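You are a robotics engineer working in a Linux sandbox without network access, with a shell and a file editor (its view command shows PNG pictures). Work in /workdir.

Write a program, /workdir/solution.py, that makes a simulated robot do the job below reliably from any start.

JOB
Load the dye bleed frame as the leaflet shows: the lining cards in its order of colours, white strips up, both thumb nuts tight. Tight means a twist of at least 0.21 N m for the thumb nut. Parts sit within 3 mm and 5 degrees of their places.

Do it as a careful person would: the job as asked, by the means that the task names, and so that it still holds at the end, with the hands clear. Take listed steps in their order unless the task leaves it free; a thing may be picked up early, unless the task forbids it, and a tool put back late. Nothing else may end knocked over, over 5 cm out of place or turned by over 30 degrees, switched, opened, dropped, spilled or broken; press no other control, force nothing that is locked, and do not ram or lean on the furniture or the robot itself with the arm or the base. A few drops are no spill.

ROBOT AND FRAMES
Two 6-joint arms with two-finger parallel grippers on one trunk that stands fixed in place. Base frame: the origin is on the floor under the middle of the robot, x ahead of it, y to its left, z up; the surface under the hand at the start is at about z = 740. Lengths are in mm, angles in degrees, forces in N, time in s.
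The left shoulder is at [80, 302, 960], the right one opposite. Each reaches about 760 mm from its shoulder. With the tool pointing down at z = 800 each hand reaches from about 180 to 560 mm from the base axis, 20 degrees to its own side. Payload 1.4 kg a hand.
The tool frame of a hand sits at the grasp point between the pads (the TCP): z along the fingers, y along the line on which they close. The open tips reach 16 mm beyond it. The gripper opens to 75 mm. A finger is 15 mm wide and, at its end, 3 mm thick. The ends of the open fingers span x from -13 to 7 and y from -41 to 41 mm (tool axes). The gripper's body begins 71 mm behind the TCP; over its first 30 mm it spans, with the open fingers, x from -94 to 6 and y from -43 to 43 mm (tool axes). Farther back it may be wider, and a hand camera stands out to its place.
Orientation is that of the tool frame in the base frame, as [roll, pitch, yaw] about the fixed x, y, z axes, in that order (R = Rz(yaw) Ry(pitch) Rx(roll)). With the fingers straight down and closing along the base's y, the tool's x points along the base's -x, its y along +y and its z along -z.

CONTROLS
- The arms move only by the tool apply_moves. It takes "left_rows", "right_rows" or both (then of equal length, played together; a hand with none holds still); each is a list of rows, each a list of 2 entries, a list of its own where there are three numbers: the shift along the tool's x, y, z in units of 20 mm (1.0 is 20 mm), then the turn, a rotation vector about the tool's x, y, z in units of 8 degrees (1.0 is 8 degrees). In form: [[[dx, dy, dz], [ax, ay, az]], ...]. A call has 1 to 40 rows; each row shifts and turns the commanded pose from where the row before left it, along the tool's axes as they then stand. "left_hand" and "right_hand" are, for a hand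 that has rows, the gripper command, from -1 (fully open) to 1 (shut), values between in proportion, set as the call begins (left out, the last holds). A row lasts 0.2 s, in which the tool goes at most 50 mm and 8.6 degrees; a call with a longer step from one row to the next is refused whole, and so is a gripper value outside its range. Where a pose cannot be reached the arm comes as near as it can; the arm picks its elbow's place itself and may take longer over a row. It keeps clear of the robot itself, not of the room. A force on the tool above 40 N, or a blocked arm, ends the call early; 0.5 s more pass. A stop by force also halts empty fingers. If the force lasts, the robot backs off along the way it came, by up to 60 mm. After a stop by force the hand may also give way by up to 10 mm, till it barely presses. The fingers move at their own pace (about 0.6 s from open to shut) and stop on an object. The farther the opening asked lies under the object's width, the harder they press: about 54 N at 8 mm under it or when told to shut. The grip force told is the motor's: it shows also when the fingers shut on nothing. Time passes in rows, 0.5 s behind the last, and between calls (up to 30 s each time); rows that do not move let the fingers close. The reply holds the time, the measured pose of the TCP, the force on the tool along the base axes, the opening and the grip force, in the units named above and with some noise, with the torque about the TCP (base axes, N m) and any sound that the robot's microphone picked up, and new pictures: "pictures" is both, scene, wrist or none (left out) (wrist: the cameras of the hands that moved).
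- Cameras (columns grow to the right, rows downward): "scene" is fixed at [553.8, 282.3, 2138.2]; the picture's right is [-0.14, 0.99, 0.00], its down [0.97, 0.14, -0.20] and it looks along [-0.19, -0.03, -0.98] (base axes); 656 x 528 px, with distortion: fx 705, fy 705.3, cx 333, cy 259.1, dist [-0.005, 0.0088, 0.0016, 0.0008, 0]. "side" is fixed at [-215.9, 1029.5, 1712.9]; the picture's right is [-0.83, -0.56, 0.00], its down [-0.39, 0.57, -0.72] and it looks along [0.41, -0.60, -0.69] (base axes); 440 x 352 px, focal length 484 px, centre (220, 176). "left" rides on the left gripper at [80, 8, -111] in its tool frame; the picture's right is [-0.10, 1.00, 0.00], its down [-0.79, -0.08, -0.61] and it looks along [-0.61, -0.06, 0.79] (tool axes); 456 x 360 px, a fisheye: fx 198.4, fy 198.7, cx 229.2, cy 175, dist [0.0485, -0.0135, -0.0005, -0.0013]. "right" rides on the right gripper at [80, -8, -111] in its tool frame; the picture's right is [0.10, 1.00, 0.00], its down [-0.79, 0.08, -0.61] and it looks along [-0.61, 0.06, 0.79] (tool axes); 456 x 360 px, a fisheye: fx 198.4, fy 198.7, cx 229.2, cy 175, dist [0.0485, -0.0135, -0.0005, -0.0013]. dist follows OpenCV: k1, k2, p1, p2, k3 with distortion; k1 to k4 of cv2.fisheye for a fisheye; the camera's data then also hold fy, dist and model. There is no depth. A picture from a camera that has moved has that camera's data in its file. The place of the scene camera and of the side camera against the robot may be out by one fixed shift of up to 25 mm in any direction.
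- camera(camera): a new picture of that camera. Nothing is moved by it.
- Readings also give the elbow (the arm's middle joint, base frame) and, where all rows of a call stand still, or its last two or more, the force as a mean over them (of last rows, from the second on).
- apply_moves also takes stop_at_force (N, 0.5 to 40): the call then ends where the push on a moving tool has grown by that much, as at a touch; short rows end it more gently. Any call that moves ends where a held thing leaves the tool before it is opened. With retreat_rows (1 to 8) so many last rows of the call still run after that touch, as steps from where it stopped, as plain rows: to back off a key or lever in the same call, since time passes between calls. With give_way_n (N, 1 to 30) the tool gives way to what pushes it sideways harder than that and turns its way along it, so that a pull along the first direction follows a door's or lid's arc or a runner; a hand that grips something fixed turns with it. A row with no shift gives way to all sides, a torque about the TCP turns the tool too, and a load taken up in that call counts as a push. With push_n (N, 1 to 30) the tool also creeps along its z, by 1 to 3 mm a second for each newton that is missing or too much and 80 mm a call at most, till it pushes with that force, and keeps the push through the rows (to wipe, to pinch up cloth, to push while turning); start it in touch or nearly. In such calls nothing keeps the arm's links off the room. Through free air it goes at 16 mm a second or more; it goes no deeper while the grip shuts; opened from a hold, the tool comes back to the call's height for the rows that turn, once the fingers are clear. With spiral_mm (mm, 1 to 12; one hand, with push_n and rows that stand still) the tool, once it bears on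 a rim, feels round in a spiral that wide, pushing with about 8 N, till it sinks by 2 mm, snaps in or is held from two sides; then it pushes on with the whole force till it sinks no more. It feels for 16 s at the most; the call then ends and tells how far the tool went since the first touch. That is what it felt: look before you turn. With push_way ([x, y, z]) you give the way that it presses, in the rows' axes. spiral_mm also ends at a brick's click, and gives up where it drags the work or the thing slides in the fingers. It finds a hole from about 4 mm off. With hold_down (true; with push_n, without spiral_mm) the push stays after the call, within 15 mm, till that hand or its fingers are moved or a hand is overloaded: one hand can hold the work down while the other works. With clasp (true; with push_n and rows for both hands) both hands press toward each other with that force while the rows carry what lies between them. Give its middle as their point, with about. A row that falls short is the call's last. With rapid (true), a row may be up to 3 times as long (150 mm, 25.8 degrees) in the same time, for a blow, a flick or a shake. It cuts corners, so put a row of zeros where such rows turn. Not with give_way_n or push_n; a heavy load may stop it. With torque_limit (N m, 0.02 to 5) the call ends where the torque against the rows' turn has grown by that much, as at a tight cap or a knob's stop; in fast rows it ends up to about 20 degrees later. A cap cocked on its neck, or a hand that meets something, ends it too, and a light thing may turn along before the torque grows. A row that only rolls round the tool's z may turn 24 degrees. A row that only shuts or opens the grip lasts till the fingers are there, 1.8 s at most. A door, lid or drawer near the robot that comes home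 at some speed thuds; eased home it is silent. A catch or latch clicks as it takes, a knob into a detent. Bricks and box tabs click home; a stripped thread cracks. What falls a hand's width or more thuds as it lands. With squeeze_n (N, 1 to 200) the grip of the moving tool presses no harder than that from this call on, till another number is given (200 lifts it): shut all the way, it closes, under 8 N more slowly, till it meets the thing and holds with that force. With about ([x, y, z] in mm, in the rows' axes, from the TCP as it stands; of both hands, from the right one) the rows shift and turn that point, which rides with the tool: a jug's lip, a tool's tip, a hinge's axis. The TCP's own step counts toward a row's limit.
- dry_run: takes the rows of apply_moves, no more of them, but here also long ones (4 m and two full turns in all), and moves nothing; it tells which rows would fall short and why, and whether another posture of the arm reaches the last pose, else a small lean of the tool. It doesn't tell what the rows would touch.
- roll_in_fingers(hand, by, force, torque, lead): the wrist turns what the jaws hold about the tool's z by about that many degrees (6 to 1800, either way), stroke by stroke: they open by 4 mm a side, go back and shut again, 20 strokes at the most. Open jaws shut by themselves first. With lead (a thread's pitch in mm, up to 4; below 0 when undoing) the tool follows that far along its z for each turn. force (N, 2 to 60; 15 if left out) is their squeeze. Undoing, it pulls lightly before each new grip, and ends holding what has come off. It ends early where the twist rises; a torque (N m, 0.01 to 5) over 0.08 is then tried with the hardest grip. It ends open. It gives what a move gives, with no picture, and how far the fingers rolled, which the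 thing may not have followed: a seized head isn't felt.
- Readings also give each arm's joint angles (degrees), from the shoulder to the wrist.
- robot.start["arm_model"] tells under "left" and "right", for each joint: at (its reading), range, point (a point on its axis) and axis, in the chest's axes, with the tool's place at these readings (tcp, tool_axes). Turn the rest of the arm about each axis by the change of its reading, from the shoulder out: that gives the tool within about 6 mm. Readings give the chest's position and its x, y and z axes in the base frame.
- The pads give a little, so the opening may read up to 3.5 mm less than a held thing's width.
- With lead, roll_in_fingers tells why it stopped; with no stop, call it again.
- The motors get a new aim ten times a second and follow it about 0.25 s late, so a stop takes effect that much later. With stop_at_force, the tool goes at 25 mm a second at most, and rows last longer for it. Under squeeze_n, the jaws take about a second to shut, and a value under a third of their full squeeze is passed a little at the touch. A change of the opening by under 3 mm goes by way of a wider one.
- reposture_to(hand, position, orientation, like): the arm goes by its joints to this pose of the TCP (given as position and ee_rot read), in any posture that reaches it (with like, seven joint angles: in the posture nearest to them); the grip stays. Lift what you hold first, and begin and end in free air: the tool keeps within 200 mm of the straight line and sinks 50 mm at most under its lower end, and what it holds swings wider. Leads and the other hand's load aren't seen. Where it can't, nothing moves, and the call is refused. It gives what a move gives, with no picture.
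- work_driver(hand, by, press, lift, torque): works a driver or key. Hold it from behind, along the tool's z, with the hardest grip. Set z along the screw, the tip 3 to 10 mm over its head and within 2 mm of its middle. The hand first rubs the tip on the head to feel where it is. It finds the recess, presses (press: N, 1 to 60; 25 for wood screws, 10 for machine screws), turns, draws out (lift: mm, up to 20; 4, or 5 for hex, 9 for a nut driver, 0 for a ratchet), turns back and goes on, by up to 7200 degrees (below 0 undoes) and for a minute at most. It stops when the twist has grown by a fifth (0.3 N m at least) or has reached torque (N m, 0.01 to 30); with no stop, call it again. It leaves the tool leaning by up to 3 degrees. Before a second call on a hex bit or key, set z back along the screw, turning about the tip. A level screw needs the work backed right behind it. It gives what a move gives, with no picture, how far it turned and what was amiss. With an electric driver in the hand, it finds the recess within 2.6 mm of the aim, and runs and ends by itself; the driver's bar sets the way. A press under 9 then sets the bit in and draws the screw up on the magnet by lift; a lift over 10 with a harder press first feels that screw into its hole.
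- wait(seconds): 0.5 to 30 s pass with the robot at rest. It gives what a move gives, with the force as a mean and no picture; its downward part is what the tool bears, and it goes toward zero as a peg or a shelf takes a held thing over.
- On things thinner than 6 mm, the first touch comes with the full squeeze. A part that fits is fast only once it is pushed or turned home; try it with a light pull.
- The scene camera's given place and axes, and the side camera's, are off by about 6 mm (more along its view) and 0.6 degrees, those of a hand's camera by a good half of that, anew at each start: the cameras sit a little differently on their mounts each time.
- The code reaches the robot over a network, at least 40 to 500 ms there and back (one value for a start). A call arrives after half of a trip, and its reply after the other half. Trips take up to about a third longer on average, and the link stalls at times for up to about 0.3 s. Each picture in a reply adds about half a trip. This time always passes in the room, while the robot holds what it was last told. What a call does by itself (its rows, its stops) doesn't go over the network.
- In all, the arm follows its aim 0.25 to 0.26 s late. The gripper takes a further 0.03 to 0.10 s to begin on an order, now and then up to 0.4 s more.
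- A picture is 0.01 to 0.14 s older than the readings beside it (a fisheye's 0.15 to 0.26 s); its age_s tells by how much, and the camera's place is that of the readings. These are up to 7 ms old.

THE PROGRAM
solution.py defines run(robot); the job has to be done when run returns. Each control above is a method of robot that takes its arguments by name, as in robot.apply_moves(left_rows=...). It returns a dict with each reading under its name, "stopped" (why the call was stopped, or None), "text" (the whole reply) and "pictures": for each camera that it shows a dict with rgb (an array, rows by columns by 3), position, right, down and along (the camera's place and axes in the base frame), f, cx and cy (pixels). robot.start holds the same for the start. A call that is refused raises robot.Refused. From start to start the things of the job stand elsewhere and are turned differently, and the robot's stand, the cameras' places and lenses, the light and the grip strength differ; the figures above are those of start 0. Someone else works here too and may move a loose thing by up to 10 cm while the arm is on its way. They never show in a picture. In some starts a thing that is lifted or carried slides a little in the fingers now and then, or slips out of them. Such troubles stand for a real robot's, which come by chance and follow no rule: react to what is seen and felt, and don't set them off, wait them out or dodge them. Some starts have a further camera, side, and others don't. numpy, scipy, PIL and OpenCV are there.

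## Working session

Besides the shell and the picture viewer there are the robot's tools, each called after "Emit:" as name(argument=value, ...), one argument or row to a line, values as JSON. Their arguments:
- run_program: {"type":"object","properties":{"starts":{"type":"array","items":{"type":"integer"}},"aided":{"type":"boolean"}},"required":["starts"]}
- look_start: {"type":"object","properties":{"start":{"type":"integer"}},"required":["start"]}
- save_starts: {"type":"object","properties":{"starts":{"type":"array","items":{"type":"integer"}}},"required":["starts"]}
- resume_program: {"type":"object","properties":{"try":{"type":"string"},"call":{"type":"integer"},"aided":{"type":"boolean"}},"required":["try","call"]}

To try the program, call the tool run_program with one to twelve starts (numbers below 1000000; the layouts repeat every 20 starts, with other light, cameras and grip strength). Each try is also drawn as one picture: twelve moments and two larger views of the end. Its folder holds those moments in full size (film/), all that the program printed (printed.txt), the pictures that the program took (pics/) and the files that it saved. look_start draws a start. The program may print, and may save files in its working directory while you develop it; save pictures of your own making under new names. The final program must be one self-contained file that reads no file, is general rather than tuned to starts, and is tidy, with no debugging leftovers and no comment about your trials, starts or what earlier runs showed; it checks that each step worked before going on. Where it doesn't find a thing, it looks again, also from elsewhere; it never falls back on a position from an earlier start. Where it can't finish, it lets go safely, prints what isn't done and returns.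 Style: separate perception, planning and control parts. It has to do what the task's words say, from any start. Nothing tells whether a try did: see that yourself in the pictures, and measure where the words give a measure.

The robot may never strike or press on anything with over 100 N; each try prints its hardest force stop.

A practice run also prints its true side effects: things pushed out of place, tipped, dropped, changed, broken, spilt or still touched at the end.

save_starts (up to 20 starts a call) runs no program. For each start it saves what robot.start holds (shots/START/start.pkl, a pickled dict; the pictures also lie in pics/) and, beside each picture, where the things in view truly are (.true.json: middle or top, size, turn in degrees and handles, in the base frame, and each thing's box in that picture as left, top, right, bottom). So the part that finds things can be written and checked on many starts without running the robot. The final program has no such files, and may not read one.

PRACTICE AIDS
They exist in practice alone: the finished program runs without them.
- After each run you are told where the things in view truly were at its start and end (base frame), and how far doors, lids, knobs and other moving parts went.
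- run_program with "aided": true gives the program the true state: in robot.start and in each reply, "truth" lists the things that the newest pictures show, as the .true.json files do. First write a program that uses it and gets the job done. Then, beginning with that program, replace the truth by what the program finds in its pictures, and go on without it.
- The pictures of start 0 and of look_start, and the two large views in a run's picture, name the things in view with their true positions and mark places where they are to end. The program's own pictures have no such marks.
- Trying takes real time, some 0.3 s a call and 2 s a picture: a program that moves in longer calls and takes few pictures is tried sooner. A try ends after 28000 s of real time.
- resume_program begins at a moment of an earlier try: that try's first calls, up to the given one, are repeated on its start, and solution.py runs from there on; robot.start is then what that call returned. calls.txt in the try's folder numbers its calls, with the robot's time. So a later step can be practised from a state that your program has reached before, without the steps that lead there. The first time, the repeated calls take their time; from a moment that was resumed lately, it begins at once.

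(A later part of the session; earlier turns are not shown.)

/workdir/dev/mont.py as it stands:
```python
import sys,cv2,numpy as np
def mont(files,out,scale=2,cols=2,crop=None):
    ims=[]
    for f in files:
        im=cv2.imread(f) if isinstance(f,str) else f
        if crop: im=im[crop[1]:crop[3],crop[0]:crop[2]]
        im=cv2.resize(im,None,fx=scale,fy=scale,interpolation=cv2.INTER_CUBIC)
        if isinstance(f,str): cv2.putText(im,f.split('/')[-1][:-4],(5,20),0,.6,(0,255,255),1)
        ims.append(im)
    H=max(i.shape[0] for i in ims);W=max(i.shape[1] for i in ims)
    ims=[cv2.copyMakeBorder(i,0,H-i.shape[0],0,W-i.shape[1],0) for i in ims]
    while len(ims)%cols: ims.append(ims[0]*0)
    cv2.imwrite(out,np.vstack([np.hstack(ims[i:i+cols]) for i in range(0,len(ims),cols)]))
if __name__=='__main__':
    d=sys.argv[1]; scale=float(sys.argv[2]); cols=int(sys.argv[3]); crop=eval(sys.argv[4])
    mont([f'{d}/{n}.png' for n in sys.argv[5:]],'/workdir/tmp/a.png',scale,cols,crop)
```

```bash
cd /workdir && cat src/35_kit.py src/40_edges.py
```

```text
# ======================================================================================
# The kit. A part's frame lies in the middle of its underside, x along its length.
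# ======================================================================================


class Kind:
    """A kind of thing: its solids, its height, and the width at which the fingers hold it."""

    def __init__(self, name, solids, height, width=None, is_round=False):
        self.name, self.solids, self.height = name, solids, height
        self.width, self.is_round = width, is_round


HOLES = [(27.0, 35.0), (27.0, -35.0), (-27.0, 35.0), (-27.0, -35.0)]
STUDS = [(43.0, 0.0), (-43.0, 0.0)]
DECK, HOLE_FLOOR, STUD_TOP, TRAY_FLOOR, RAIL_TOP = 18.0, 4.0, 86.0, 4.0, 12.0

BASE = Kind("base", [Block(129.6, 95.7, 0, DECK)] + [Mark(5.4, DECK, *hole) for hole in HOLES]
            + [Rod(4, DECK, STUD_TOP, *stud) for stud in STUDS], STUD_TOP)
PIN = Kind("pin", [Rod(5, 0, 60, traced=("sides", "top", "bottom"), chamfer=1.5)], 60, 10, True)
PLATE = Kind("plate", [Block(76, 58, 0, 6, traced="all", tone=1)], 6, 58)
CARDS = {colour: Kind(colour + " card", [Block(75, 57, 0, 3, traced="all"), Block(19, 57, 3, 3, tone=1)], 3, 57)
         for colour in ("red", "green", "yellow", "purple")}
TOP_PLATE = Kind("top plate", [Block(116, 56, 0, 8, traced="all", tone=-1)]
                 + [Mark(4.7, 8, *stud, tone=0) for stud in STUDS], 8, 56)
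WASHER = Kind("washer", [Rod(12, 0, 3, traced=("top", "bottom")), Mark(4.5, 3, tone=0)], 3, 24, True)
NUT = Kind("thumb nut", [Rod(14, 5, 16, traced=("sides", "top", "bottom"), tone=-1),
                         Rod(9, 0, 5, traced=(), tone=-1), Mark(6.9, 16, tone=1), Mark(4.3, 16)], 16, 28, True)

RAILS = [Block(189, 5.6, TRAY_FLOOR, RAIL_TOP, 0, row + side) for row in (-100, 0, 100) for side in (-16, 16)]
PLATE_TRAY = Kind("plate tray", [Block(210, 270, 0, TRAY_FLOOR)] + RAILS, RAIL_TOP)
CARD_TRAY = Kind("card tray", [Block(210, 270, 0, TRAY_FLOOR)] + RAILS, RAIL_TOP)
PIN_TRAY = Kind("pin tray", [Block(228, 83, 0, TRAY_FLOOR, 0, -21.5), Block(168, 26, TRAY_FLOOR, 18)]
                + [Block(13, 13, TRAY_FLOOR, RAIL_TOP, x, -46.5, traced=None) for x in (-30, 30)], 18)

# What each tray is packed with: kind, x, y, height.
PACKING = {
    PLATE_TRAY: [(PLATE, x, y, RAIL_TOP) for x, y in ((-55, -100), (55, -100), (-55, 0), (55, 0), (55, 100))],
    CARD_TRAY: [(CARDS["red"], 55, 0, RAIL_TOP), (CARDS["green"], -55, -100, RAIL_TOP),
                (CARDS["yellow"], -55, 0, RAIL_TOP), (CARDS["purple"], 55, -100, RAIL_TOP),
                (TOP_PLATE, 0, 100, RAIL_TOP)],
    PIN_TRAY: [(PIN, x, 0, TRAY_FLOOR) for x in (-66, -22, 22, 66)]
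              + [(WASHER, x, -46.5, RAIL_TOP) for x in (-30, 30)],
}


# ======================================================================================
# Perception: pictures, and the fitting of outlines to their edges.
# ======================================================================================

EDGE_NOISE = 0.45
FAINTEST_EDGE = 0.03


class View:
    """A picture with its camera's pose. `blind` marks the pixels that show the hand."""

    def __init__(self, picture, pose, blind=None):
        self.picture, self.pose = picture, pose
        self.rgb = picture["rgb"]
        self.light = cv2.GaussianBlur((self.rgb.astype(np.float32) / 255) ** 2.2, (0, 0), 0.6)
        self.blind = np.zeros(self.rgb.shape[:2], bool) if blind is None else blind

    def project(self, points):
        return project(self.picture, apply(inv(self.pose), points))

    def shows(self, pixels):
        rows, columns = self.blind.shape
        u, v = np.moveaxis(np.round(pixels).astype(int), -1, 0)
        inside = (u >= 3) & (u < columns - 3) & (v >= 3) & (v < rows - 3)
        return inside & ~self.blind[np.clip(v, 0, rows - 1), np.clip(u, 0, columns - 1)]

    def contrast(self, pixels, normals, offsets, tones):
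        """The change of light across edges, sampled along their normals at the given offsets."""
        across = np.r_[offsets - 0.5, offsets + 0.5]
        values = sample(self.light, pixels[:, None] + across[None, :, None] * normals[:, None])
        inner, outer = np.split(values, 2, axis=1)
        size = norm(inner - outer, axis=2)
        right_way = (inner - outer).sum(axis=2) * tones[:, None] >= 0
        return size * right_way, np.sqrt((inner + outer).mean(axis=2).clip(0) + 0.04)

    def edges(self, pixels, normals, tones, radius):
        """Where edges lie along each normal, and how strong they are (0 where there is none)."""
        offsets = np.arange(-radius - 0.5, radius + 0.51, 0.25)
        size, level = self.contrast(pixels, normals, offsets, tones)
        before, here, after = size[:, :-4], size[:, 2:-2], size[:, 4:]
        peak = (here >= size[:, 1:-3]) & (here > size[:, 3:-1]) & (before > 0) & (after > 0)
        refined = 0.25 * (after - before) / np.maximum(2 * here - before - after, 1e-6)
        strength = here / level[:, 2:-2]
        return offsets[2:-2] + refined.clip(-0.3, 0.3), strength * (peak & (strength > FAINTEST_EDGE))


def project(picture, points):
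    """Pixels of points that are given in the camera's axes."""
    x, y, z = np.moveaxis(points, -1, 0)
    k = picture.get("dist", np.zeros(5))
    if picture.get("model") == "fisheye":
        radius = np.hypot(x, y) + 1e-9
        angle = np.arctan2(radius, z)
        scale = angle * np.polyval([k[3], k[2], k[1], k[0], 1.0], angle ** 2) / radius
        x, y = x * scale, y * scale
    else:
        x, y = x / np.maximum(z, 1.0), y / np.maximum(z, 1.0)
        square = np.minimum(x * x + y * y, 2.0)
        scale = np.polyval([k[4], k[1], k[0], 1.0], square)
        x, y = (x * scale + 2 * k[2] * x * y + k[3] * (square + 2 * x * x),
                y * scale + k[2] * (square + 2 * y * y) + 2 * k[3] * x * y)
    return np.stack([picture["f"] * x + picture["cx"], picture.get("fy", picture["f"]) * y + picture["cy"]], -1)


def sample(image, pixels, interpolation=cv2.INTER_CUBIC):
    return cv2.remap(image, pixels.astype(np.float32), None, interpolation, borderMode=cv2.BORDER_REPLICATE)


def hand_mask(picture, mount, opening):
    """The pixels of a hand camera's picture that show the hand itself, or nothing."""
    mask = np.zeros(picture["rgb"].shape[:2], np.uint8)
    finger = np.vstack([FINGER_OUTLINE, FINGER_ROOT]) + [0, opening / 2, 0]
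    for sign in (1, -1):
        corners = project(picture, apply(inv(mount), finger * [1, sign, 1]))
        cv2.fillPoly(mask, [np.round(corners).astype(np.int32)], 1)
    mask[int(project(picture, apply(inv(mount), [0, 0, -52]))[1]):] = 1
    rows, columns = np.indices(mask.shape)
    mask[np.hypot(columns - picture["cx"], rows - picture["cy"]) > 1.1 * picture["f"]] = 1
    return cv2.dilate(mask, np.ones((7, 7), np.uint8)) > 0


def visible_outline(view, solids, pose, others=()):
    """The outline of the solids without what they, other (solids, pose) pairs or the hand hide."""
    eye = apply(inv(pose), view.pose[:3, 3])
    outline = np.vstack([solid.outline(eye) for solid in solids])
    outline = outline[view.shows(view.project(apply(pose, outline[:, :3])))]
    for group, place, margin in [(solids, pose, -0.3)] + [(*other, 1.2) for other in others]:
        into = inv(place) @ pose
        points, viewer = apply(into, outline[:, :3]), apply(into, eye)
        hidden = np.zeros(len(outline), bool)
        for solid in group:
            hidden |= hides(solid, viewer, points, margin)
        outline = outline[~hidden]
    return outline


def in_picture(view, outline, pose):
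    """Pixels of an outline, and the normals that point out of the solid."""
    pixels = view.project(apply(pose, outline[:, :3]))
    along = unit(view.project(apply(pose, outline[:, :3] + 0.1 * outline[:, 3:6])) - pixels)
    return pixels, np.c_[-along[:, 1], along[:, 0]]


def search(view, solids, pose, ranges, others=()):
    """The pose, among all combinations of six ranges of steps, whose outline meets most edges."""
    outline = visible_outline(view, solids, pose, others)
    if len(outline) < 6:
        return pose
    outline = outline[::1 + len(outline) // 150]
    _, normals = in_picture(view, outline, pose)
    smooth = cv2.GaussianBlur(np.sqrt(view.light), (0, 0), 0.9)
    slopes = [cv2.Sobel(smooth, cv2.CV_32F, *order, scale=1 / 8) for order in ((1, 0), (0, 1))]
    shifts = np.array(list(itertools.product(*ranges[:3])), float)
    best_score, best = -np.inf, pose
    for turns in itertools.product(*ranges[3:]):
        pixels = view.project(apply(pose, apply(turn(*turns), outline[:, :3])[None] + shifts[:, None]))
        du, dv = (sample(slope, pixels, cv2.INTER_LINEAR) for slope in slopes)
        across = du * normals[:, :1] + dv * normals[:, 1:]
        along = du * normals[:, 1:] - dv * normals[:, :1]
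        size = norm(across, axis=2) * (across.sum(axis=2) * outline[:, 6] <= 0)
        size = (size - norm(along, axis=2)).clip(0)
        scores = (size / (size + 0.04) * view.shows(pixels)).mean(axis=1)
        if scores.max() > best_score:
            best_score, best = scores.max(), pose @ shift(*shifts[scores.argmax()]) @ turn(*turns)
    return best


class Fit:
    """A fitted pose, the share of the outline that has an edge, and the edges' information."""

    def __init__(self, pose, support=0.0, count=0, information=None):
        self.pose, self.support, self.count, self.information = pose, support, count, information


def fit(view, solids, pose, spread, others=(), expected=None, radii=(3.0, 2.0, 1.25, 1.25)):
    """Moves the outline onto the picture's edges; `spread` ties its six freedoms to `expected`."""
    expected = pose if expected is None else expected
    stiffness = np.diag(1 / np.square(np.asarray(spread, float)))
    for radius in radii:
        outline = visible_outline(view, solids, pose, others)
        if len(outline) < 6:
            return Fit(pose)
        pixels, normals = in_picture(view, outline, pose)
        effects = np.column_stack([
            ((view.project(apply(pose @ motion(step), outline[:, :3])) - pixels) * normals).sum(axis=1) / 0.01
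            for step in 0.01 * np.eye(6)])
        offsets, strengths = view.edges(pixels, normals, outline[:, 6], radius)
        strayed, change, rows = as_step(inv(expected) @ pose), np.zeros(6), np.arange(len(outline))
        for scale in radius * np.array([0.7, 0.5, 0.35, 0.35]):
            misses = offsets - (effects @ change)[:, None]
            chosen = (np.sqrt(strengths) * np.exp(-(misses / radius) ** 2)).argmax(axis=1)
            miss, strength = misses[rows, chosen], strengths[rows, chosen]
            weights = strength / (strength + 0.04) / (1 + (miss / scale) ** 2) ** 2 / EDGE_NOISE ** 2
            information = effects.T @ (weights[:, None] * effects)
            change = np.linalg.solve(information + stiffness,
                                     effects.T @ (weights * offsets[rows, chosen]) - stiffness @ strayed)
        pose = pose @ motion(change)
    met = (strength > 0) & (np.abs(miss) < 0.7)
    return Fit(pose, met.mean(), met.sum(), information)


class Fingers:
    """The outline of both fingers at some opening."""

    planes = None

    def __init__(self, opening):
        corners = FINGER_OUTLINE + [0, opening / 2, 0]
        one = np.vstack([line(start, end, -1, trim=0.8) for start, end in zip(corners[:-1], corners[1:])])
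        self.edges = np.vstack([one, reversed_outline(one * [1, -1, 1, 1, -1, 1, 1])])

    def outline(self, eye):
        return self.edges


def measure_mount(picture, side, opening):
    """The hand camera's true pose in the tool frame, from where it sees the fingers."""
    view, fingers = View(picture, np.eye(4)), [Fingers(opening)]
    nominal = inv(camera_mount(side))
    steps = np.arange(-9.0, 9.1, 1.0)
    start = search(view, fingers, nominal, [steps, steps, [-5, 0, 5], [0], [0], [0]])
    found = fit(view, fingers, start, [4, 4, 4, 0.3, 0.3, 0.3], expected=nominal, radii=(5, 4, 3, 2, 1.25, 1.25))
    return inv(found.pose), found.support
```

```bash
cd /workdir && cat src/45_calibration.py src/60_control.py dev/x0.py dev/x1.py dev/lib.py
```

```text
# ======================================================================================
# Perception: the arm's own errors, from things of known shape that lie still on the bench.
# ======================================================================================

JOINT_PLAY = np.array([0.2, 0.1, 0.1, 0.15, 0.25, 0.15])


class Calibration:
    """By how much an arm's joint readings are off, and where its camera truly sits."""

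    def __init__(self, side):
        self.side = side
        self.offsets = np.zeros(6)
        self.mount = self.finger_mount = camera_mount(side)
        self.sightings = []

    def tool(self, joints):
        return forward(self.side, joints + self.offsets)

    def joints(self, pose):
        return inverse(self.side, pose) - self.offsets

    def add(self, name, joints, view, found):
        """Notes a fit of the named thing, weighted by its edges and by the play of the joints."""
        tool = self.tool(joints)
        effects = joint_effects(self.side, joints + self.offsets, found.pose[:3, 3])
        effects = np.kron(np.eye(2), found.pose[:3, :3].T) @ effects * JOINT_PLAY
        covariance = (inv(found.information + 1e-3 * np.eye(6)) + effects @ effects.T
                      + np.diag([0.3, 0.3, 0.4, 0.1, 0.1, 0.1]) ** 2)
        weight = np.linalg.cholesky(inv(covariance)).T
        self.sightings.append((name, joints, inv(view.pose) @ found.pose, weight, tool))

    def solve(self):
        """Updates the errors; gives the named things' poses and the worst sighting's misfit."""
        first = {}
        for name, joints, seen, _, _ in self.sightings:
            first.setdefault(name, levelled(self.tool(joints) @ self.mount @ seen, 0.0))
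        spread = np.r_[[1.5] * 6, 0.25, 0.25, 0.3, 0.15, 0.15, 0.15]

        def places(x):
            return {name: pose @ shift(*step[:2]) @ turn(z=step[2])
                    for (name, pose), step in zip(first.items(), x[12:].reshape(-1, 3))}

        def misfits(x):
            mount, poses = turn(*x[9:12]) @ self.finger_mount @ shift(*x[6:9]), places(x)
            return np.concatenate([
                weight @ as_step(inv(forward(self.side, joints + x[:6]) @ mount @ seen) @ poses[name])
                for name, joints, seen, weight, _ in self.sightings] + [x[:12] / spread])

        result = least_squares(misfits, np.r_[self.offsets, np.zeros(6 + 3 * len(first))],
                               loss="soft_l1", f_scale=2.0, max_nfev=25)
        x = result.x
        self.offsets = x[:6]
        self.mount = turn(*x[9:12]) @ self.finger_mount @ shift(*x[6:9])
        return places(x), norm(result.fun[:-12].reshape(-1, 6), axis=1)


# ======================================================================================
# Control: one arm, moved in true bench coordinates in spite of its joints' friction.
# ======================================================================================

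ROW_SHIFT, ROW_TURN, MOST_ROWS = 20.0, 8.0, 40
STILL = [[0.0, 0.0, 0.0], [0.0, 0.0, 0.0]]
JOINT_SCATTER = np.array([0.10, 0.17, 0.22, 0.15, 0.12, 0.11])
JOINT_SETS = [np.array(moving) for moving in itertools.product([False, True], repeat=6) if any(moving)]


class Arm:
    """Keeps track of the commanded pose and learns how far each joint trails its command."""

    def __init__(self, robot, side):
        self.robot, self.side = robot, side
        self.calibration = Calibration(side)
        self.lead_up = np.array([0.21, 0.66, 0.40, 0.22, 0.24, 0.25])
        self.lead_down = np.array([-0.21, -0.90, -0.58, -0.36, -0.24, -0.25])
        self.read(robot.start)
        self.aim = forward(side, self.joints)

    def read(self, reply):
        side = self.side
        pose = shift(*reply[side + "_position"])
        pose[:3, :3] = Rotation.from_euler("xyz", reply[side + "_ee_rot"], degrees=True).as_matrix()
        self.reply, self.joints = reply, inverse(side, pose)
        self.opening = reply[side + "_grip_width"]
        self.force = np.array(reply[side + "_contact_force"], float)
        self.moment = np.array(reply[side + "_moment"], float)

    @property
    def pose(self):
        return self.calibration.tool(self.joints)

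    def look(self):
        self.play([STILL], pictures="wrist")
        picture, mount = self.reply["pictures"][self.side], self.calibration.mount
        return View(picture, self.pose @ mount, hand_mask(picture, mount, self.opening))

    def rows_to(self, joints):
        """Rows that take the commanded pose to these joint angles, rounded as the robot rounds."""
        goal, rows = forward(self.side, joints), []
        step = as_step(inv(self.aim) @ goal)
        for left in range(int(max(norm(step[:3]) / 48, norm(step[3:]) / 8.3)) + 1, 0, -1):
            step = as_step(inv(self.aim) @ goal) / left
            step = np.r_[step[:3].round(1), step[3:].round(2)]
            self.aim = self.aim @ motion(step)
            rows.append([(step[:3] / ROW_SHIFT).tolist(), (step[3:] / ROW_TURN).tolist()])
        return rows

    def play(self, rows, **options):
        """Sends rows; tells whether they all ran."""
        for first in range(0, len(rows), MOST_ROWS):
            self.read(self.robot.apply_moves(**{self.side + "_rows": rows[first:first + MOST_ROWS]}, **options))
            if self.reply["stopped"]:
                self.forget_aim()
                return False
        return True

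    def forget_aim(self):
        """After the robot has set its own commanded pose, takes it to be where the arm rests."""
        self.aim = forward(self.side, self.joints + (self.lead_up + self.lead_down) / 2)

    def lead(self, way):
        """By how much the command must lead joints that move up (1), down (-1) or stay (0)."""
        return (self.lead_up + self.lead_down) / 2 + way * (self.lead_up - self.lead_down) / 2

    def learn_lead(self, way):
        surprise = (inverse(self.side, self.aim) - self.joints - self.lead(way)).clip(-0.6, 0.6)
        surprise *= 0.25 * (np.abs(way) > 0.99)
        self.lead_up += surprise * np.where(way > 0, 1.0, 0.5)
        self.lead_down += surprise * np.where(way < 0, 1.0, 0.5)

    def follow(self, path, in_touch=False, **options):
        """Moves through joint angles, one row each."""
        rows, trailing = [], self.joints
        for joints in path:
            trailing = trailing.clip(joints - 0.12, joints + 0.12)
            way = (joints - trailing) / 0.12
            rows += self.rows_to(joints + self.lead(way))
        ran = self.play(rows, **options)
        if ran and not in_touch:
            self.learn_lead(way)
        return ran

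    def glide(self, goal, stride=8.0, in_touch=False, **options):
        """Moves the tool straight to a pose, by `stride` mm a row."""
        return self.follow([self.calibration.joints(pose) for pose in straight(self.pose, goal, stride)],
                           in_touch, **options)

    def miss(self, goal, point):
        """What is left of the way to a pose: the shift of a point of the tool, and the turn."""
        return np.r_[apply(goal, point) - apply(self.pose, point), as_step(goal @ inv(self.pose))[3:]]

    def settle(self, goal, point, tolerance, tries=12):
        """Brings a point of the tool to where the pose has it, moving as few joints as will do."""
        for _ in range(tries):
            miss = self.miss(goal, point) / tolerance
            if within(miss):
                return True
            effects = joint_effects(self.side, self.joints + self.calibration.offsets, apply(self.pose, point))
            step = steadiest_step(effects / np.reshape(tolerance, (6, 1)), miss)
            way = np.sign(step)
            if not self.play(self.rows_to(self.joints + step + self.lead(way))):
                return False
            self.learn_lead(way)
        return within(self.miss(goal, point) / tolerance)

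    def open(self, opening):
        self.play([STILL] * 2, **{self.side + "_hand": float(np.clip(1 - 2 * opening / FULL_OPENING, -1, 1))})

    def shut(self, squeeze):
        self.play([STILL] * 6, squeeze_n=squeeze, **{self.side + "_hand": 1.0})


def straight(start, goal, stride):
    shifted, turned = goal[:3, 3] - start[:3, 3], as_step(goal @ inv(start))[3:]
    count = int(max(norm(shifted) / stride, norm(turned) / min(7.0, stride / 2))) + 1
    return [shift(*(start[:3, 3] + share * shifted)) @ turn(*(share * turned)) @ shift(*-start[:3, 3]) @ start
            for share in np.arange(1, count + 1) / count]


def within(miss):
    """Whether a miss, in units of its tolerances, is small enough."""
    return max(norm(miss[:2]), abs(miss[2]), norm(miss[3:5]), abs(miss[5])) < 1


def steadiest_step(effects, miss):
    """The joint step that leaves the least miss, counting the scatter of every joint it moves."""
    scatter = np.square(effects * JOINT_SCATTER).sum(axis=0)
    best_cost, best = np.inf, None
    for moving in JOINT_SETS:
        step = np.zeros(6)
        used = effects[:, moving]
        step[moving] = np.linalg.solve(used.T @ used + 0.02 * np.eye(moving.sum()), used.T @ miss)
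        cost = np.square(miss - effects @ step).sum() + scatter[moving].sum()
        if cost < best_cost:
            best_cost, best = cost, step
    return best


# ---- experiment helpers
import pickle,time
np.set_printoptions(precision=2,suppress=True,linewidth=200)
TIP=15.7
OUT=open('out.txt','w')
def say(*a): print(*a,file=OUT,flush=True)
def grip_pose(x,y,h,yaw,lean):
    R=pointing(yaw,lean);low=min(apply(R,[[5.8,0,TIP],[-4.6,0,TIP]])[:,2]);P=apply(R,[1+.07*lean,0,TIP-3])
    return shift(x-P[0],y-P[1],BENCH+h-low)@R
def travel(a,goal,stride=30):
    q0=a.joints;q1=a.calibration.joints(goal);z0=a.pose[2,3];z1=goal[2,3]
    n=int(max(norm(goal[:3,3]-a.pose[:3,3])/stride,abs(q1-q0).max()/(stride/5)))+1;path=[]
    for s in np.arange(1,n+1)/n:
        P=a.calibration.tool(q0+s*(q1-q0));path.append(a.calibration.joints(shift(z=max(0,z0+s*(z1-z0)-P[2,3]))@P))
    assert min(map(joint_margin,path))>0,(q1,)
    a.follow(path)
def up(P,d): return shift(z=d)@P
def goto(a,P,safe=860,d=30):
    if a.pose[2,3]<safe-3: a.glide(up(a.pose,safe-a.pose[2,3]),20)
    travel(a,up(P,max(0,safe-P[2,3])))
    if P[2,3]<safe: a.glide(P,15)
def truths(rep):
    D={}
    for t in sorted(rep['truth'],key=lambda t:t['centre']): D.setdefault(t['name'],[]).append(lying(*t['centre'][:2],t['yaw'],t['foot_top_z'][0]-740))
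    return D
NP=[0]
def keep(view,items,tag):
    s=3;im=cv2.resize(view.rgb[:,:,::-1],None,fx=s,fy=s,interpolation=cv2.INTER_CUBIC)
    for solids,pose in items:
        o=visible_outline(view,solids,pose,[x for x in items if x[1] is not pose])
        for (u,v),t in zip(view.project(apply(pose,o[:,:3])),o[:,6]): cv2.circle(im,(int(((u+.5)*s-.5)*4),int(((v+.5)*s-.5)*4)),3,(0,0,255),-1,cv2.LINE_AA,2)
    NP[0]+=1;cv2.imwrite('v%03d_%s.png'%(NP[0],tag),im[:780])
def span(r,s=1.): return np.arange(-r,r+.01,s)
def calibrate(a,solids,P,yaws):
    c=a.calibration;c.mount=c.finger_mount=measure_mount(a.robot.start['pictures'][a.side],a.side,75)[0]
    for i,(yaw,lean,z,dx) in enumerate(yaws):
        travel(a,shift(P[0,3]+dx,P[1,3],z)@pointing(yaw,lean));v=a.look();r=span(21,1.5) if i<2 else span(9,1.5)
        S=search(v,solids,P,[r,r,[-7,0,7],[0],[0],span(6,2)]);f=fit(v,solids,S,[20,20,10,4,4,10],radii=(5,4,3,2,1.25,1.25))
        c.add('x',a.joints,v,f);pl,mis=c.solve();P=pl['x'];say('cal',f.support,c.offsets,mis)
    return P
def locate(v,solids,P,others=(),r=6,yaw=True):
    S=search(v,solids,P,[span(r),span(r),[0],[0],[0],span(3,1.5) if yaw else [0]],others)
    return fit(v,solids,S,[6,6,1,.3,.3,4 if yaw else .01],others,expected=levelled(S,round(height_of(P))) )
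def run(robot):
    a=Arm(robot,'left');b=Arm(robot,'right');D=truths(robot.start)
    travel(b,shift(300,-330,960)@pointing())
    B=calibrate(a,BASE.solids,D['frame base'][0],[(0,15,900,-20),(60,10,880,-20),(-60,10,880,-20),(0,0,870,10),(0,30,870,-30)])
    ZERO=np.zeros(3);FINE=np.array([.4,.4,1,.7,.7,.7])
    # pins
    placed=[]
    for k in range(4):
        P=D['guide pin'][k];P=levelled(P,4);seen=[Rod(5,14,60,traced=('sides','top'),chamfer=1.5)]
        a.open(32);lean=(20,15,5,10)[k];yaw=0
        goto(a,up(grip_pose(*P[:2,3],50,yaw,lean),25))
        for r in(14,3):
            v=a.look();f=locate(v,seen,P,r=r,yaw=False);P=levelled(f.pose,4);keep(v,[(seen,f.pose)],'pin');say('pin',P[:3,3],f.support,height_of(f.pose))
            G=grip_pose(*P[:2,3],49,yaw,lean);a.settle(up(G,20),ZERO,FINE*2)
        a.glide(G,6);n=a.settle(G,ZERO,FINE*1.5);say('at grasp',n,a.miss(G,ZERO))
        a.shut(200);H=inv(a.pose)@P;say('w',a.opening,'H',as_step(H@turn(x=180)))
        a.glide(up(a.pose,25),5);a.glide(up(a.pose,75),20)
        v=a.look();f=fit(v,PIN.solids,a.pose@H,[1,1,1,1.5,1.5,.01]);keep(v,[(PIN.solids,f.pose)],'held');say('held',as_step(inv(a.pose@H)@f.pose),f.support);H=inv(a.pose)@f.pose
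        hx,hy=HOLES[k];yaw=yaw_of(B)+(0 if hx>0 else 0)
        def goal(B,z): return shift(*apply(B,[hx,hy,z]))@turn(z=yaw+yaw_of(P))@inv(H)
        travel(a,goal(B,105));a.glide(goal(B,26),15)
        for it in range(6):
            v=a.look();oth=[(PIN.solids,B@p) for p in placed]
            fb=locate(v,BASE.solids,B,oth+[(PIN.solids,a.pose@H)],r=4);B=fb.pose
            f=fit(v,PIN.solids,a.pose@H,[.5,.5,.5,.7,.7,.01]);H=inv(a.pose)@f.pose
            G=goal(B,20.5);tip=H[:3,3];m=a.miss(G,tip);t0=a.reply['t'];say('align',m,'sup %.2f %.2f'%(fb.support,f.support),'bz %.2f'%height_of(B))
            if within(m/(FINE*1.5)):break
            ok=a.settle(G,tip,FINE);say('  settle',ok,a.reply['t']-t0,a.miss(G,tip))
        keep(v,[(BASE.solids,B),(PIN.solids,a.pose@H)],'over')
        for z in(14,8,1):
            a.glide(goal(B,z),2,True);say('  down',z,apply(inv(B)@a.pose,tip)-[hx,hy,0],a.force)
        v=a.look();keep(v,[(BASE.solids,B),(PIN.solids,a.pose@H)],'in')
        a.open(24);a.glide(up(a.pose,25),6);placed.append(shift(hx,hy,4));a.glide(up(a.pose,30),15)
        v=a.look();f=fit(v,seen,B@placed[-1],[1,1,3,2,2,.01]);keep(v,[(seen,f.pose)],'left');say('stands',as_step(inv(B@placed[-1])@f.pose),f.support)
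    say(a.lead_up,a.lead_down)
    pickle.dump((a.calibration.__dict__,B,a.aim,a.lead_up,a.lead_down),open('state.pkl','wb'))
    print('\n'*1500)
import pickle,time,glob,json,sys
for f in sorted(glob.glob('/workdir/src/[1-7]*.py')): exec(compile(open(f).read(),f,'exec'))
np.set_printoptions(precision=2,suppress=True,linewidth=200)
sys.path.insert(0,'/workdir/dev')
from mont import mont
def rpose(s,h):
    P=shift(*s[h+'_position']);P[:3,:3]=Rotation.from_euler('xyz',s[h+'_ee_rot'],degrees=True).as_matrix();return P
def start(i): return pickle.load(open(f'/workdir/shots/{i}/start.pkl','rb'))
def draw(view,items,s=3,others=(),im=None,box=None):
    if im is None: im=cv2.resize(view.rgb[:,:,::-1],None,fx=s,fy=s,interpolation=cv2.INTER_CUBIC)
    allp=[]
    for solids,pose in items:
        o=visible_outline(view,solids,pose,[x for x in list(items)+list(others) if x[1] is not pose])
        for (u,v),t in zip(view.project(apply(pose,o[:,:3])),o[:,6]):
            allp.append((u,v));cv2.circle(im,(int(round(((u+.5)*s-.5)*4)),int(round(((v+.5)*s-.5)*4))),3,{0:(0,0,255),1:(255,0,255),-1:(0,255,0)}[int(t)],-1,cv2.LINE_AA,2)
    if box is not None and allp:
        c=((np.min(allp,0)+np.max(allp,0))/2*s).astype(int);im=cv2.getRectSubPix(im,(box[0],box[1]),(float(c[0]),float(c[1])))
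    return im
```

View /workdir/start0/pics/000_scene.png

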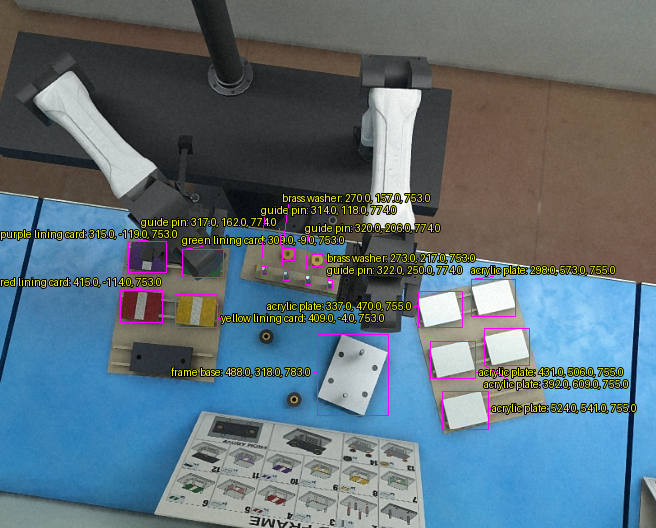

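```bash
cd /workdir && ls runs runs/010_start0 runs/010_start0/pics | head -100; cat runs/010_start0/out.txt | head -70; cat dev/mont.py; cat shots/0/pics/000_scene.true.json | python3 -c "import json,sys; d=json.load(sys.stdin); [print(t) for t in d['things']]" | cut -c1-260
```

```text
runs:
002_start1
003_start0
005_start0
005_start10
005_start2
006_start0
007_start0
008_start0
009_start0
010_start0
011_start0
011_start3

runs/010_start0:
calls.txt
film
film.png
out.txt
pics
printed.txt
solution.py
state.pkl
v001_pin.png
v002_pin.png
v003_held.png
v004_over.png
v005_in.png
v006_left.png
v007_pin.png
v008_pin.png
v009_held.png
v010_over.png
v011_in.png
v012_left.png
v013_pin.png
v014_pin.png
v015_held.png
v016_over.png
v017_in.png
v018_left.png
v019_pin.png
v020_pin.png
v021_held.png
v022_over.png
v023_in.png
v024_left.png

runs/010_start0/pics:
000_left.json
000_left.png
000_right.json
000_right.png
000_scene.json
000_scene.png
000_side.json
000_side.png
004_left.json
004_left.png
006_left.json
006_left.png
009_left.json
009_left.png
011_left.json
011_left.png
014_left.json
014_left.png
019_left.json
019_left.png
025_left.json
025_left.png
032_left.json
032_left.png
036_left.json
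036_left.png
048_left.json
048_left.png
051_left.json
051_left.png
056_left.json
056_left.png
061_left.json
061_left.png
066_left.json
066_left.png
068_left.json
068_left.png
078_left.json
078_left.png
082_left.json
082_left.png
097_left.json
097_left.png
111_left.json
111_left.png
123_left.json
123_left.png
137_left.json
137_left.png
152_left.json
cal 0.931924882629108 [-0.   -0.01 -0.06 -0.16  2.18 -0.49] [0.23]
cal 0.964200477326969 [ 0.   -0.18  0.14 -0.23  2.06 -1.1 ] [1.17 1.26]
cal 0.9635036496350365 [-0.   -0.32  0.28 -0.21  2.26 -0.86] [1.27 1.37 1.36]
cal 0.9530516431924883 [-0.   -0.15  0.04 -0.22  2.19 -1.  ] [1.3  1.28 1.77 1.66]
cal 0.9624413145539906 [ 0.   -0.29  0.32 -0.31  2.2  -1.27] [1.52 1.01 1.89 1.67 1.25]
pin [314.75 122.4  744.  ] 0.7692307692307693 4.429020261172582
pin [315.79 122.29 744.  ] 0.8461538461538461 4.38714902954348
at grasp True [-0.46 -0.01 -0.71 -0.41 -0.08 -0.18]
w 8.4 H [ 18.61  -0.66  58.47 -14.66  16.13 -84.89]
held [-0.61 -0.07  0.11 -0.83  0.39 -0.  ] 0.9347826086956522
align [ 1.64  0.43 -3.91  0.04  0.03 -0.09] sup 0.97 0.76 bz 0.41
  settle True 7.5 [-0.3  -0.21 -0.3   0.37  0.26  0.02]
align [-0.05  2.04  0.17  0.58  0.17  0.06] sup 0.96 0.67 bz 0.94
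  settle True 1.8000000000000043 [ 0.29  0.11  0.52  0.08  0.06 -0.02]
align [ 0.11  0.5   0.22  0.07  0.12 -0.02] sup 0.99 0.72 bz 0.70
  down 14 [ 0.28  0.16 14.91] [0.7 0.2 0.6]
  down 8 [0.1  0.33 8.91] [-0.3 -0.2  0.3]
  down 1 [ 0.42 -0.21  3.72] [0.8 0.  2.8]
stands [-0.03 -0.27  0.61 -0.55 -0.16  0.  ] 0.7450980392156863
pin [316.8  165.68 744.  ] 0.8076923076923077 4.414969056360519
pin [317.62 167.57 744.  ] 0.8461538461538461 4.2930499402456235
at grasp True [ 0.11 -0.19  0.49 -0.13 -0.02 -0.38]
w 8.4 H [ 14.18   0.17  59.54 -11.08  12.19 -85.01]
held [ 0.29  0.2   0.34 -0.91  0.12  0.  ] 1.0
align [-1.93 -0.65 -7.66  0.15  0.12 -0.2 ] sup 0.98 0.75 bz 0.12
  settle False 9.900000000000006 [ 0.9  -0.33  0.88  0.07 -0.78 -0.27]
align [ 1.32 -0.91  2.01  0.1  -0.93 -0.27] sup 0.97 0.66 bz 0.99
  settle False 9.700000000000003 [ 0.67 -0.15  1.74  0.44 -0.7  -0.19]
align [ 0.69  0.84  1.63  0.68 -0.9  -0.19] sup 0.96 0.68 bz 1.05
  settle True 7.400000000000006 [-0.19 -0.    0.67  0.24 -0.64  0.47]
align [-0.58 -0.85  0.29  0.14 -0.47  0.47] sup 0.97 0.70 bz 0.83
  settle False 9.700000000000003 [-0.54 -0.35  0.61  0.45 -0.41 -0.04]
align [-0.66  0.35  0.49  0.5  -0.36 -0.04] sup 0.98 0.66 bz 0.57
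  settle False 9.800000000000011 [-0.8  -0.16  0.17  0.32 -0.31 -0.3 ]
align [-0.95 -0.31  0.37  0.28 -0.27 -0.2 ] sup 0.97 0.66 bz 0.79
  settle False 9.899999999999977 [-0.73  0.09  0.58  0.37 -0.29 -0.07]
  down 14 [ 0.12 -1.45 14.35] [ 0.8 -0.1  1. ]
  down 8 [-0.11  0.82  9.69] [0.9 0.4 0.1]
  down 1 [ 0.23 -0.98  3.6 ] [-0.6  1.   2.3]
stands [-0.05 -0.13 -0.03  0.36  0.14 -0.  ] 0.7843137254901961
pin [319.75 210.34 744.  ] 0.8461538461538461 3.723437296609063
pin [319.46 210.88 744.  ] 0.6923076923076923 4.346099029963625
at grasp True [ 0.32 -0.24 -0.04 -0.6  -0.04 -0.29]
w 8.4 H [  5.    -0.77  60.96  -3.23   4.3  -85.48]
held [-0.65  0.26 -0.16 -0.5   0.72  0.  ] 1.0
align [-1.29  0.97 -4.78  0.37 -0.24  0.18] sup 0.96 0.78 bz 0.32
  settle False 9.700000000000017 [ 0.14 -0.06 -0.19  0.26 -0.83  0.07]
align [ 0.01  0.47 -0.26  0.67 -0.85  0.07] sup 0.93 0.82 bz 0.36
  settle False 9.800000000000011 [ 0.38 -0.48 -0.49  0.44 -1.   -0.05]
align [ 0.21 -0.12 -0.51  0.67 -0.84 -0.05] sup 0.94 0.65 bz 0.27
  settle False 9.799999999999983 [ 0.22  0.16 -0.62  0.65 -0.95  0.35]
align [ 0.24 -0.04 -0.54  0.82 -0.93  0.35] sup 0.95 0.68 bz 0.37
  settle False 9.899999999999977 [ 0.03  0.48 -0.34  0.83 -0.84  0.45]
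align [-0.05  0.   -0.4   0.93 -0.84  0.45] sup 0.95 0.68 bz 0.33
  settle False 9.900000000000006 [-2.68  0.08 -2.1   0.92 -0.91 -0.16]
align [-2.82  0.24 -2.22  0.94 -0.88 -0.16] sup 0.97 0.80 bz 0.10
  settle False 9.700000000000017 [-0.4   0.02 -1.72  0.83 -1.45 -0.66]
  down 14 [ 0.71 -0.23 11.25] [ 2.5  0.5 -0.9]
  down 8 [0.   0.43 8.15] [ 0.1  0.1 -0.2]
  down 1 [ 0.24 -0.09  3.85] [-0.3 -0.6  3.9]
stands [-0.33  0.38 -0.02 -0.11 -0.81 -0.  ] 0.6862745098039216
pin [321.93 254.24 744.  ] 0.8653846153846154 3.8871810856596767
pin [322.97 256.1  744.  ] 0.9423076923076923 3.848256222374175
at grasp True [ 0.03 -0.22  1.08  0.55  0.18 -0.24]
w 8.4 H [ 10.26   0.37  59.81  -8.13   7.71 -85.48]
held [ 0.36 -0.26  0.24 -0.35 -0.07 -0.  ] 1.0
align [ 0.64  0.23 -5.67  0.39 -0.43 -0.12] sup 0.91 0.70 bz 0.37
  settle False 9.700000000000045 [ 0.06 -0.22 -1.31  0.06 -0.56 -0.38]
align [-0.05 -0.56 -1.42  0.21 -0.49 -0.38] sup 0.92 0.77 bz 0.38
  down 14 [-1.84 -0.98 17.64] [1.6 0.7 4.4]
import sys,cv2,numpy as np
def mont(files,out,scale=2,cols=2,crop=None):
    ims=[]
    for f in files:
        im=cv2.imread(f) if isinstance(f,str) else f
        if crop: im=im[crop[1]:crop[3],crop[0]:crop[2]]
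        im=cv2.resize(im,None,fx=scale,fy=scale,interpolation=cv2.INTER_CUBIC)
        if isinstance(f,str): cv2.putText(im,f.split('/')[-1][:-4],(5,20),0,.6,(0,255,255),1)
        ims.append(im)
    H=max(i.shape[0] for i in ims);W=max(i.shape[1] for i in ims)
    ims=[cv2.copyMakeBorder(i,0,H-i.shape[0],0,W-i.shape[1],0) for i in ims]
    while len(ims)%cols: ims.append(ims[0]*0)
    cv2.imwrite(out,np.vstack([np.hstack(ims[i:i+cols]) for i in range(0,len(ims),cols)]))
if __name__=='__main__':
    d=sys.argv[1]; scale=float(sys.argv[2]); cols=int(sys.argv[3]); crop=eval(sys.argv[4])
    mont([f'{d}/{n}.png' for n in sys.argv[5:]],'/workdir/tmp/a.png',scale,cols,crop)
{'name': 'frame base', 'centre': [488.0, 318.0, 783.0], 'size': [130.0, 96.0, 86.0], 'yaw': -13.0, 'tilt': 0, 'foot_top_z': [740.0, 826.0], 'box': [317, 334, 388, 415]}
{'name': 'red lining card', 'centre': [415.0, -114.0, 753.0], 'size': [75.0, 57.0, 3.0], 'yaw': -87.0, 'tilt': 0, 'foot_top_z': [752.0, 755.0], 'box': [120, 290, 162, 322]}
{'name': 'acrylic plate', 'centre': [337.0, 470.0, 755.0], 'size': [76.0, 58.0, 6.0], 'yaw': -69.0, 'tilt': 0, 'foot_top_z': [752.0, 758.0], 'box': [418, 291, 462, 327]}
{'name': 'green lining card', 'centre': [309.0, -9.0, 753.0], 'size': [75.0, 57.0, 3.0], 'yaw': -87.0, 'tilt': 0, 'foot_top_z': [752.0, 755.0], 'box': [182, 249, 223, 277]}
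{'name': 'acrylic plate', 'centre': [298.0, 573.0, 755.0], 'size': [76.0, 58.0, 6.0], 'yaw': -69.0, 'tilt': 0, 'foot_top_z': [752.0, 758.0], 'box': [471, 279, 515, 316]}
{'name': 'yellow lining card', 'centre': [409.0, -4.0, 753.0], 'size': [75.0, 57.0, 3.0], 'yaw': -87.0, 'tilt': 0, 'foot_top_z': [752.0, 755.0], 'box': [175, 294, 217, 327]}
{'name': 'acrylic plate', 'centre': [431.0, 506.0, 755.0], 'size': [76.0, 58.0, 6.0], 'yaw': -69.0, 'tilt': 0, 'foot_top_z': [752.0, 758.0], 'box': [430, 341, 475, 378]}
{'name': 'acrylic plate', 'centre': [524.0, 541.0, 755.0], 'size': [76.0, 58.0, 6.0], 'yaw': -69.0, 'tilt': 0, 'foot_top_z': [752.0, 758.0], 'box': [442, 391, 488, 429]}
{'name': 'purple lining card', 'centre': [315.0, -119.0, 753.0], 'size': [75.0, 57.0, 3.0], 'yaw': -87.0, 'tilt': 0, 'foot_top_z': [752.0, 755.0], 'box': [128, 241, 166, 272]}
{'name': 'guide pin', 'centre': [322.0, 250.0, 774.0], 'size': [10.0, 10.0, 60.0], 'yaw': -94.0, 'tilt': 0, 'foot_top_z': [744.0, 804.0], 'box': [327, 280, 332, 289]}
{'name': 'guide pin', 'centre': [320.0, 206.0, 774.0], 'size': [10.0, 10.0, 60.0], 'yaw': -94.0, 'tilt': 0, 'foot_top_z': [744.0, 804.0], 'box': [305, 275, 311, 284]}
{'name': 'guide pin', 'centre': [317.0, 162.0, 774.0], 'size': [10.0, 10.0, 60.0], 'yaw': -94.0, 'tilt': 0, 'foot_top_z': [744.0, 804.0], 'box': [283, 271, 289, 280]}
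{'name': 'acrylic plate', 'centre': [392.0, 609.0, 755.0], 'size': [76.0, 58.0, 6.0], 'yaw': -69.0, 'tilt': 0, 'foot_top_z': [752.0, 758.0], 'box': [484, 328, 529, 365]}
{'name': 'guide pin', 'centre': [314.0, 118.0, 774.0], 'size': [10.0, 10.0, 60.0], 'yaw': -94.0, 'tilt': 0, 'foot_top_z': [744.0, 804.0], 'box': [261, 266, 267, 275]}
{'name': 'brass washer', 'centre': [273.0, 217.0, 753.0], 'size': [24.0, 23.0, 3.0], 'yaw': -94.0, 'tilt': 0, 'foot_top_z': [752.0, 755.0], 'box': [311, 254, 323, 266]}
{'name': 'brass washer', 'centre': [270.0, 157.0, 753.0], 'size': [24.0, 23.0, 3.0], 'yaw': -94.0, 'tilt': 0, 'foot_top_z': [752.0, 755.0], 'box': [282, 248, 294, 260]}
```

```bash
cd /workdir && python3 dev/mont.py runs/010_start0 0.55 2 None v004_over v010_over v016_over v018_left
```

```text
(no output)
```

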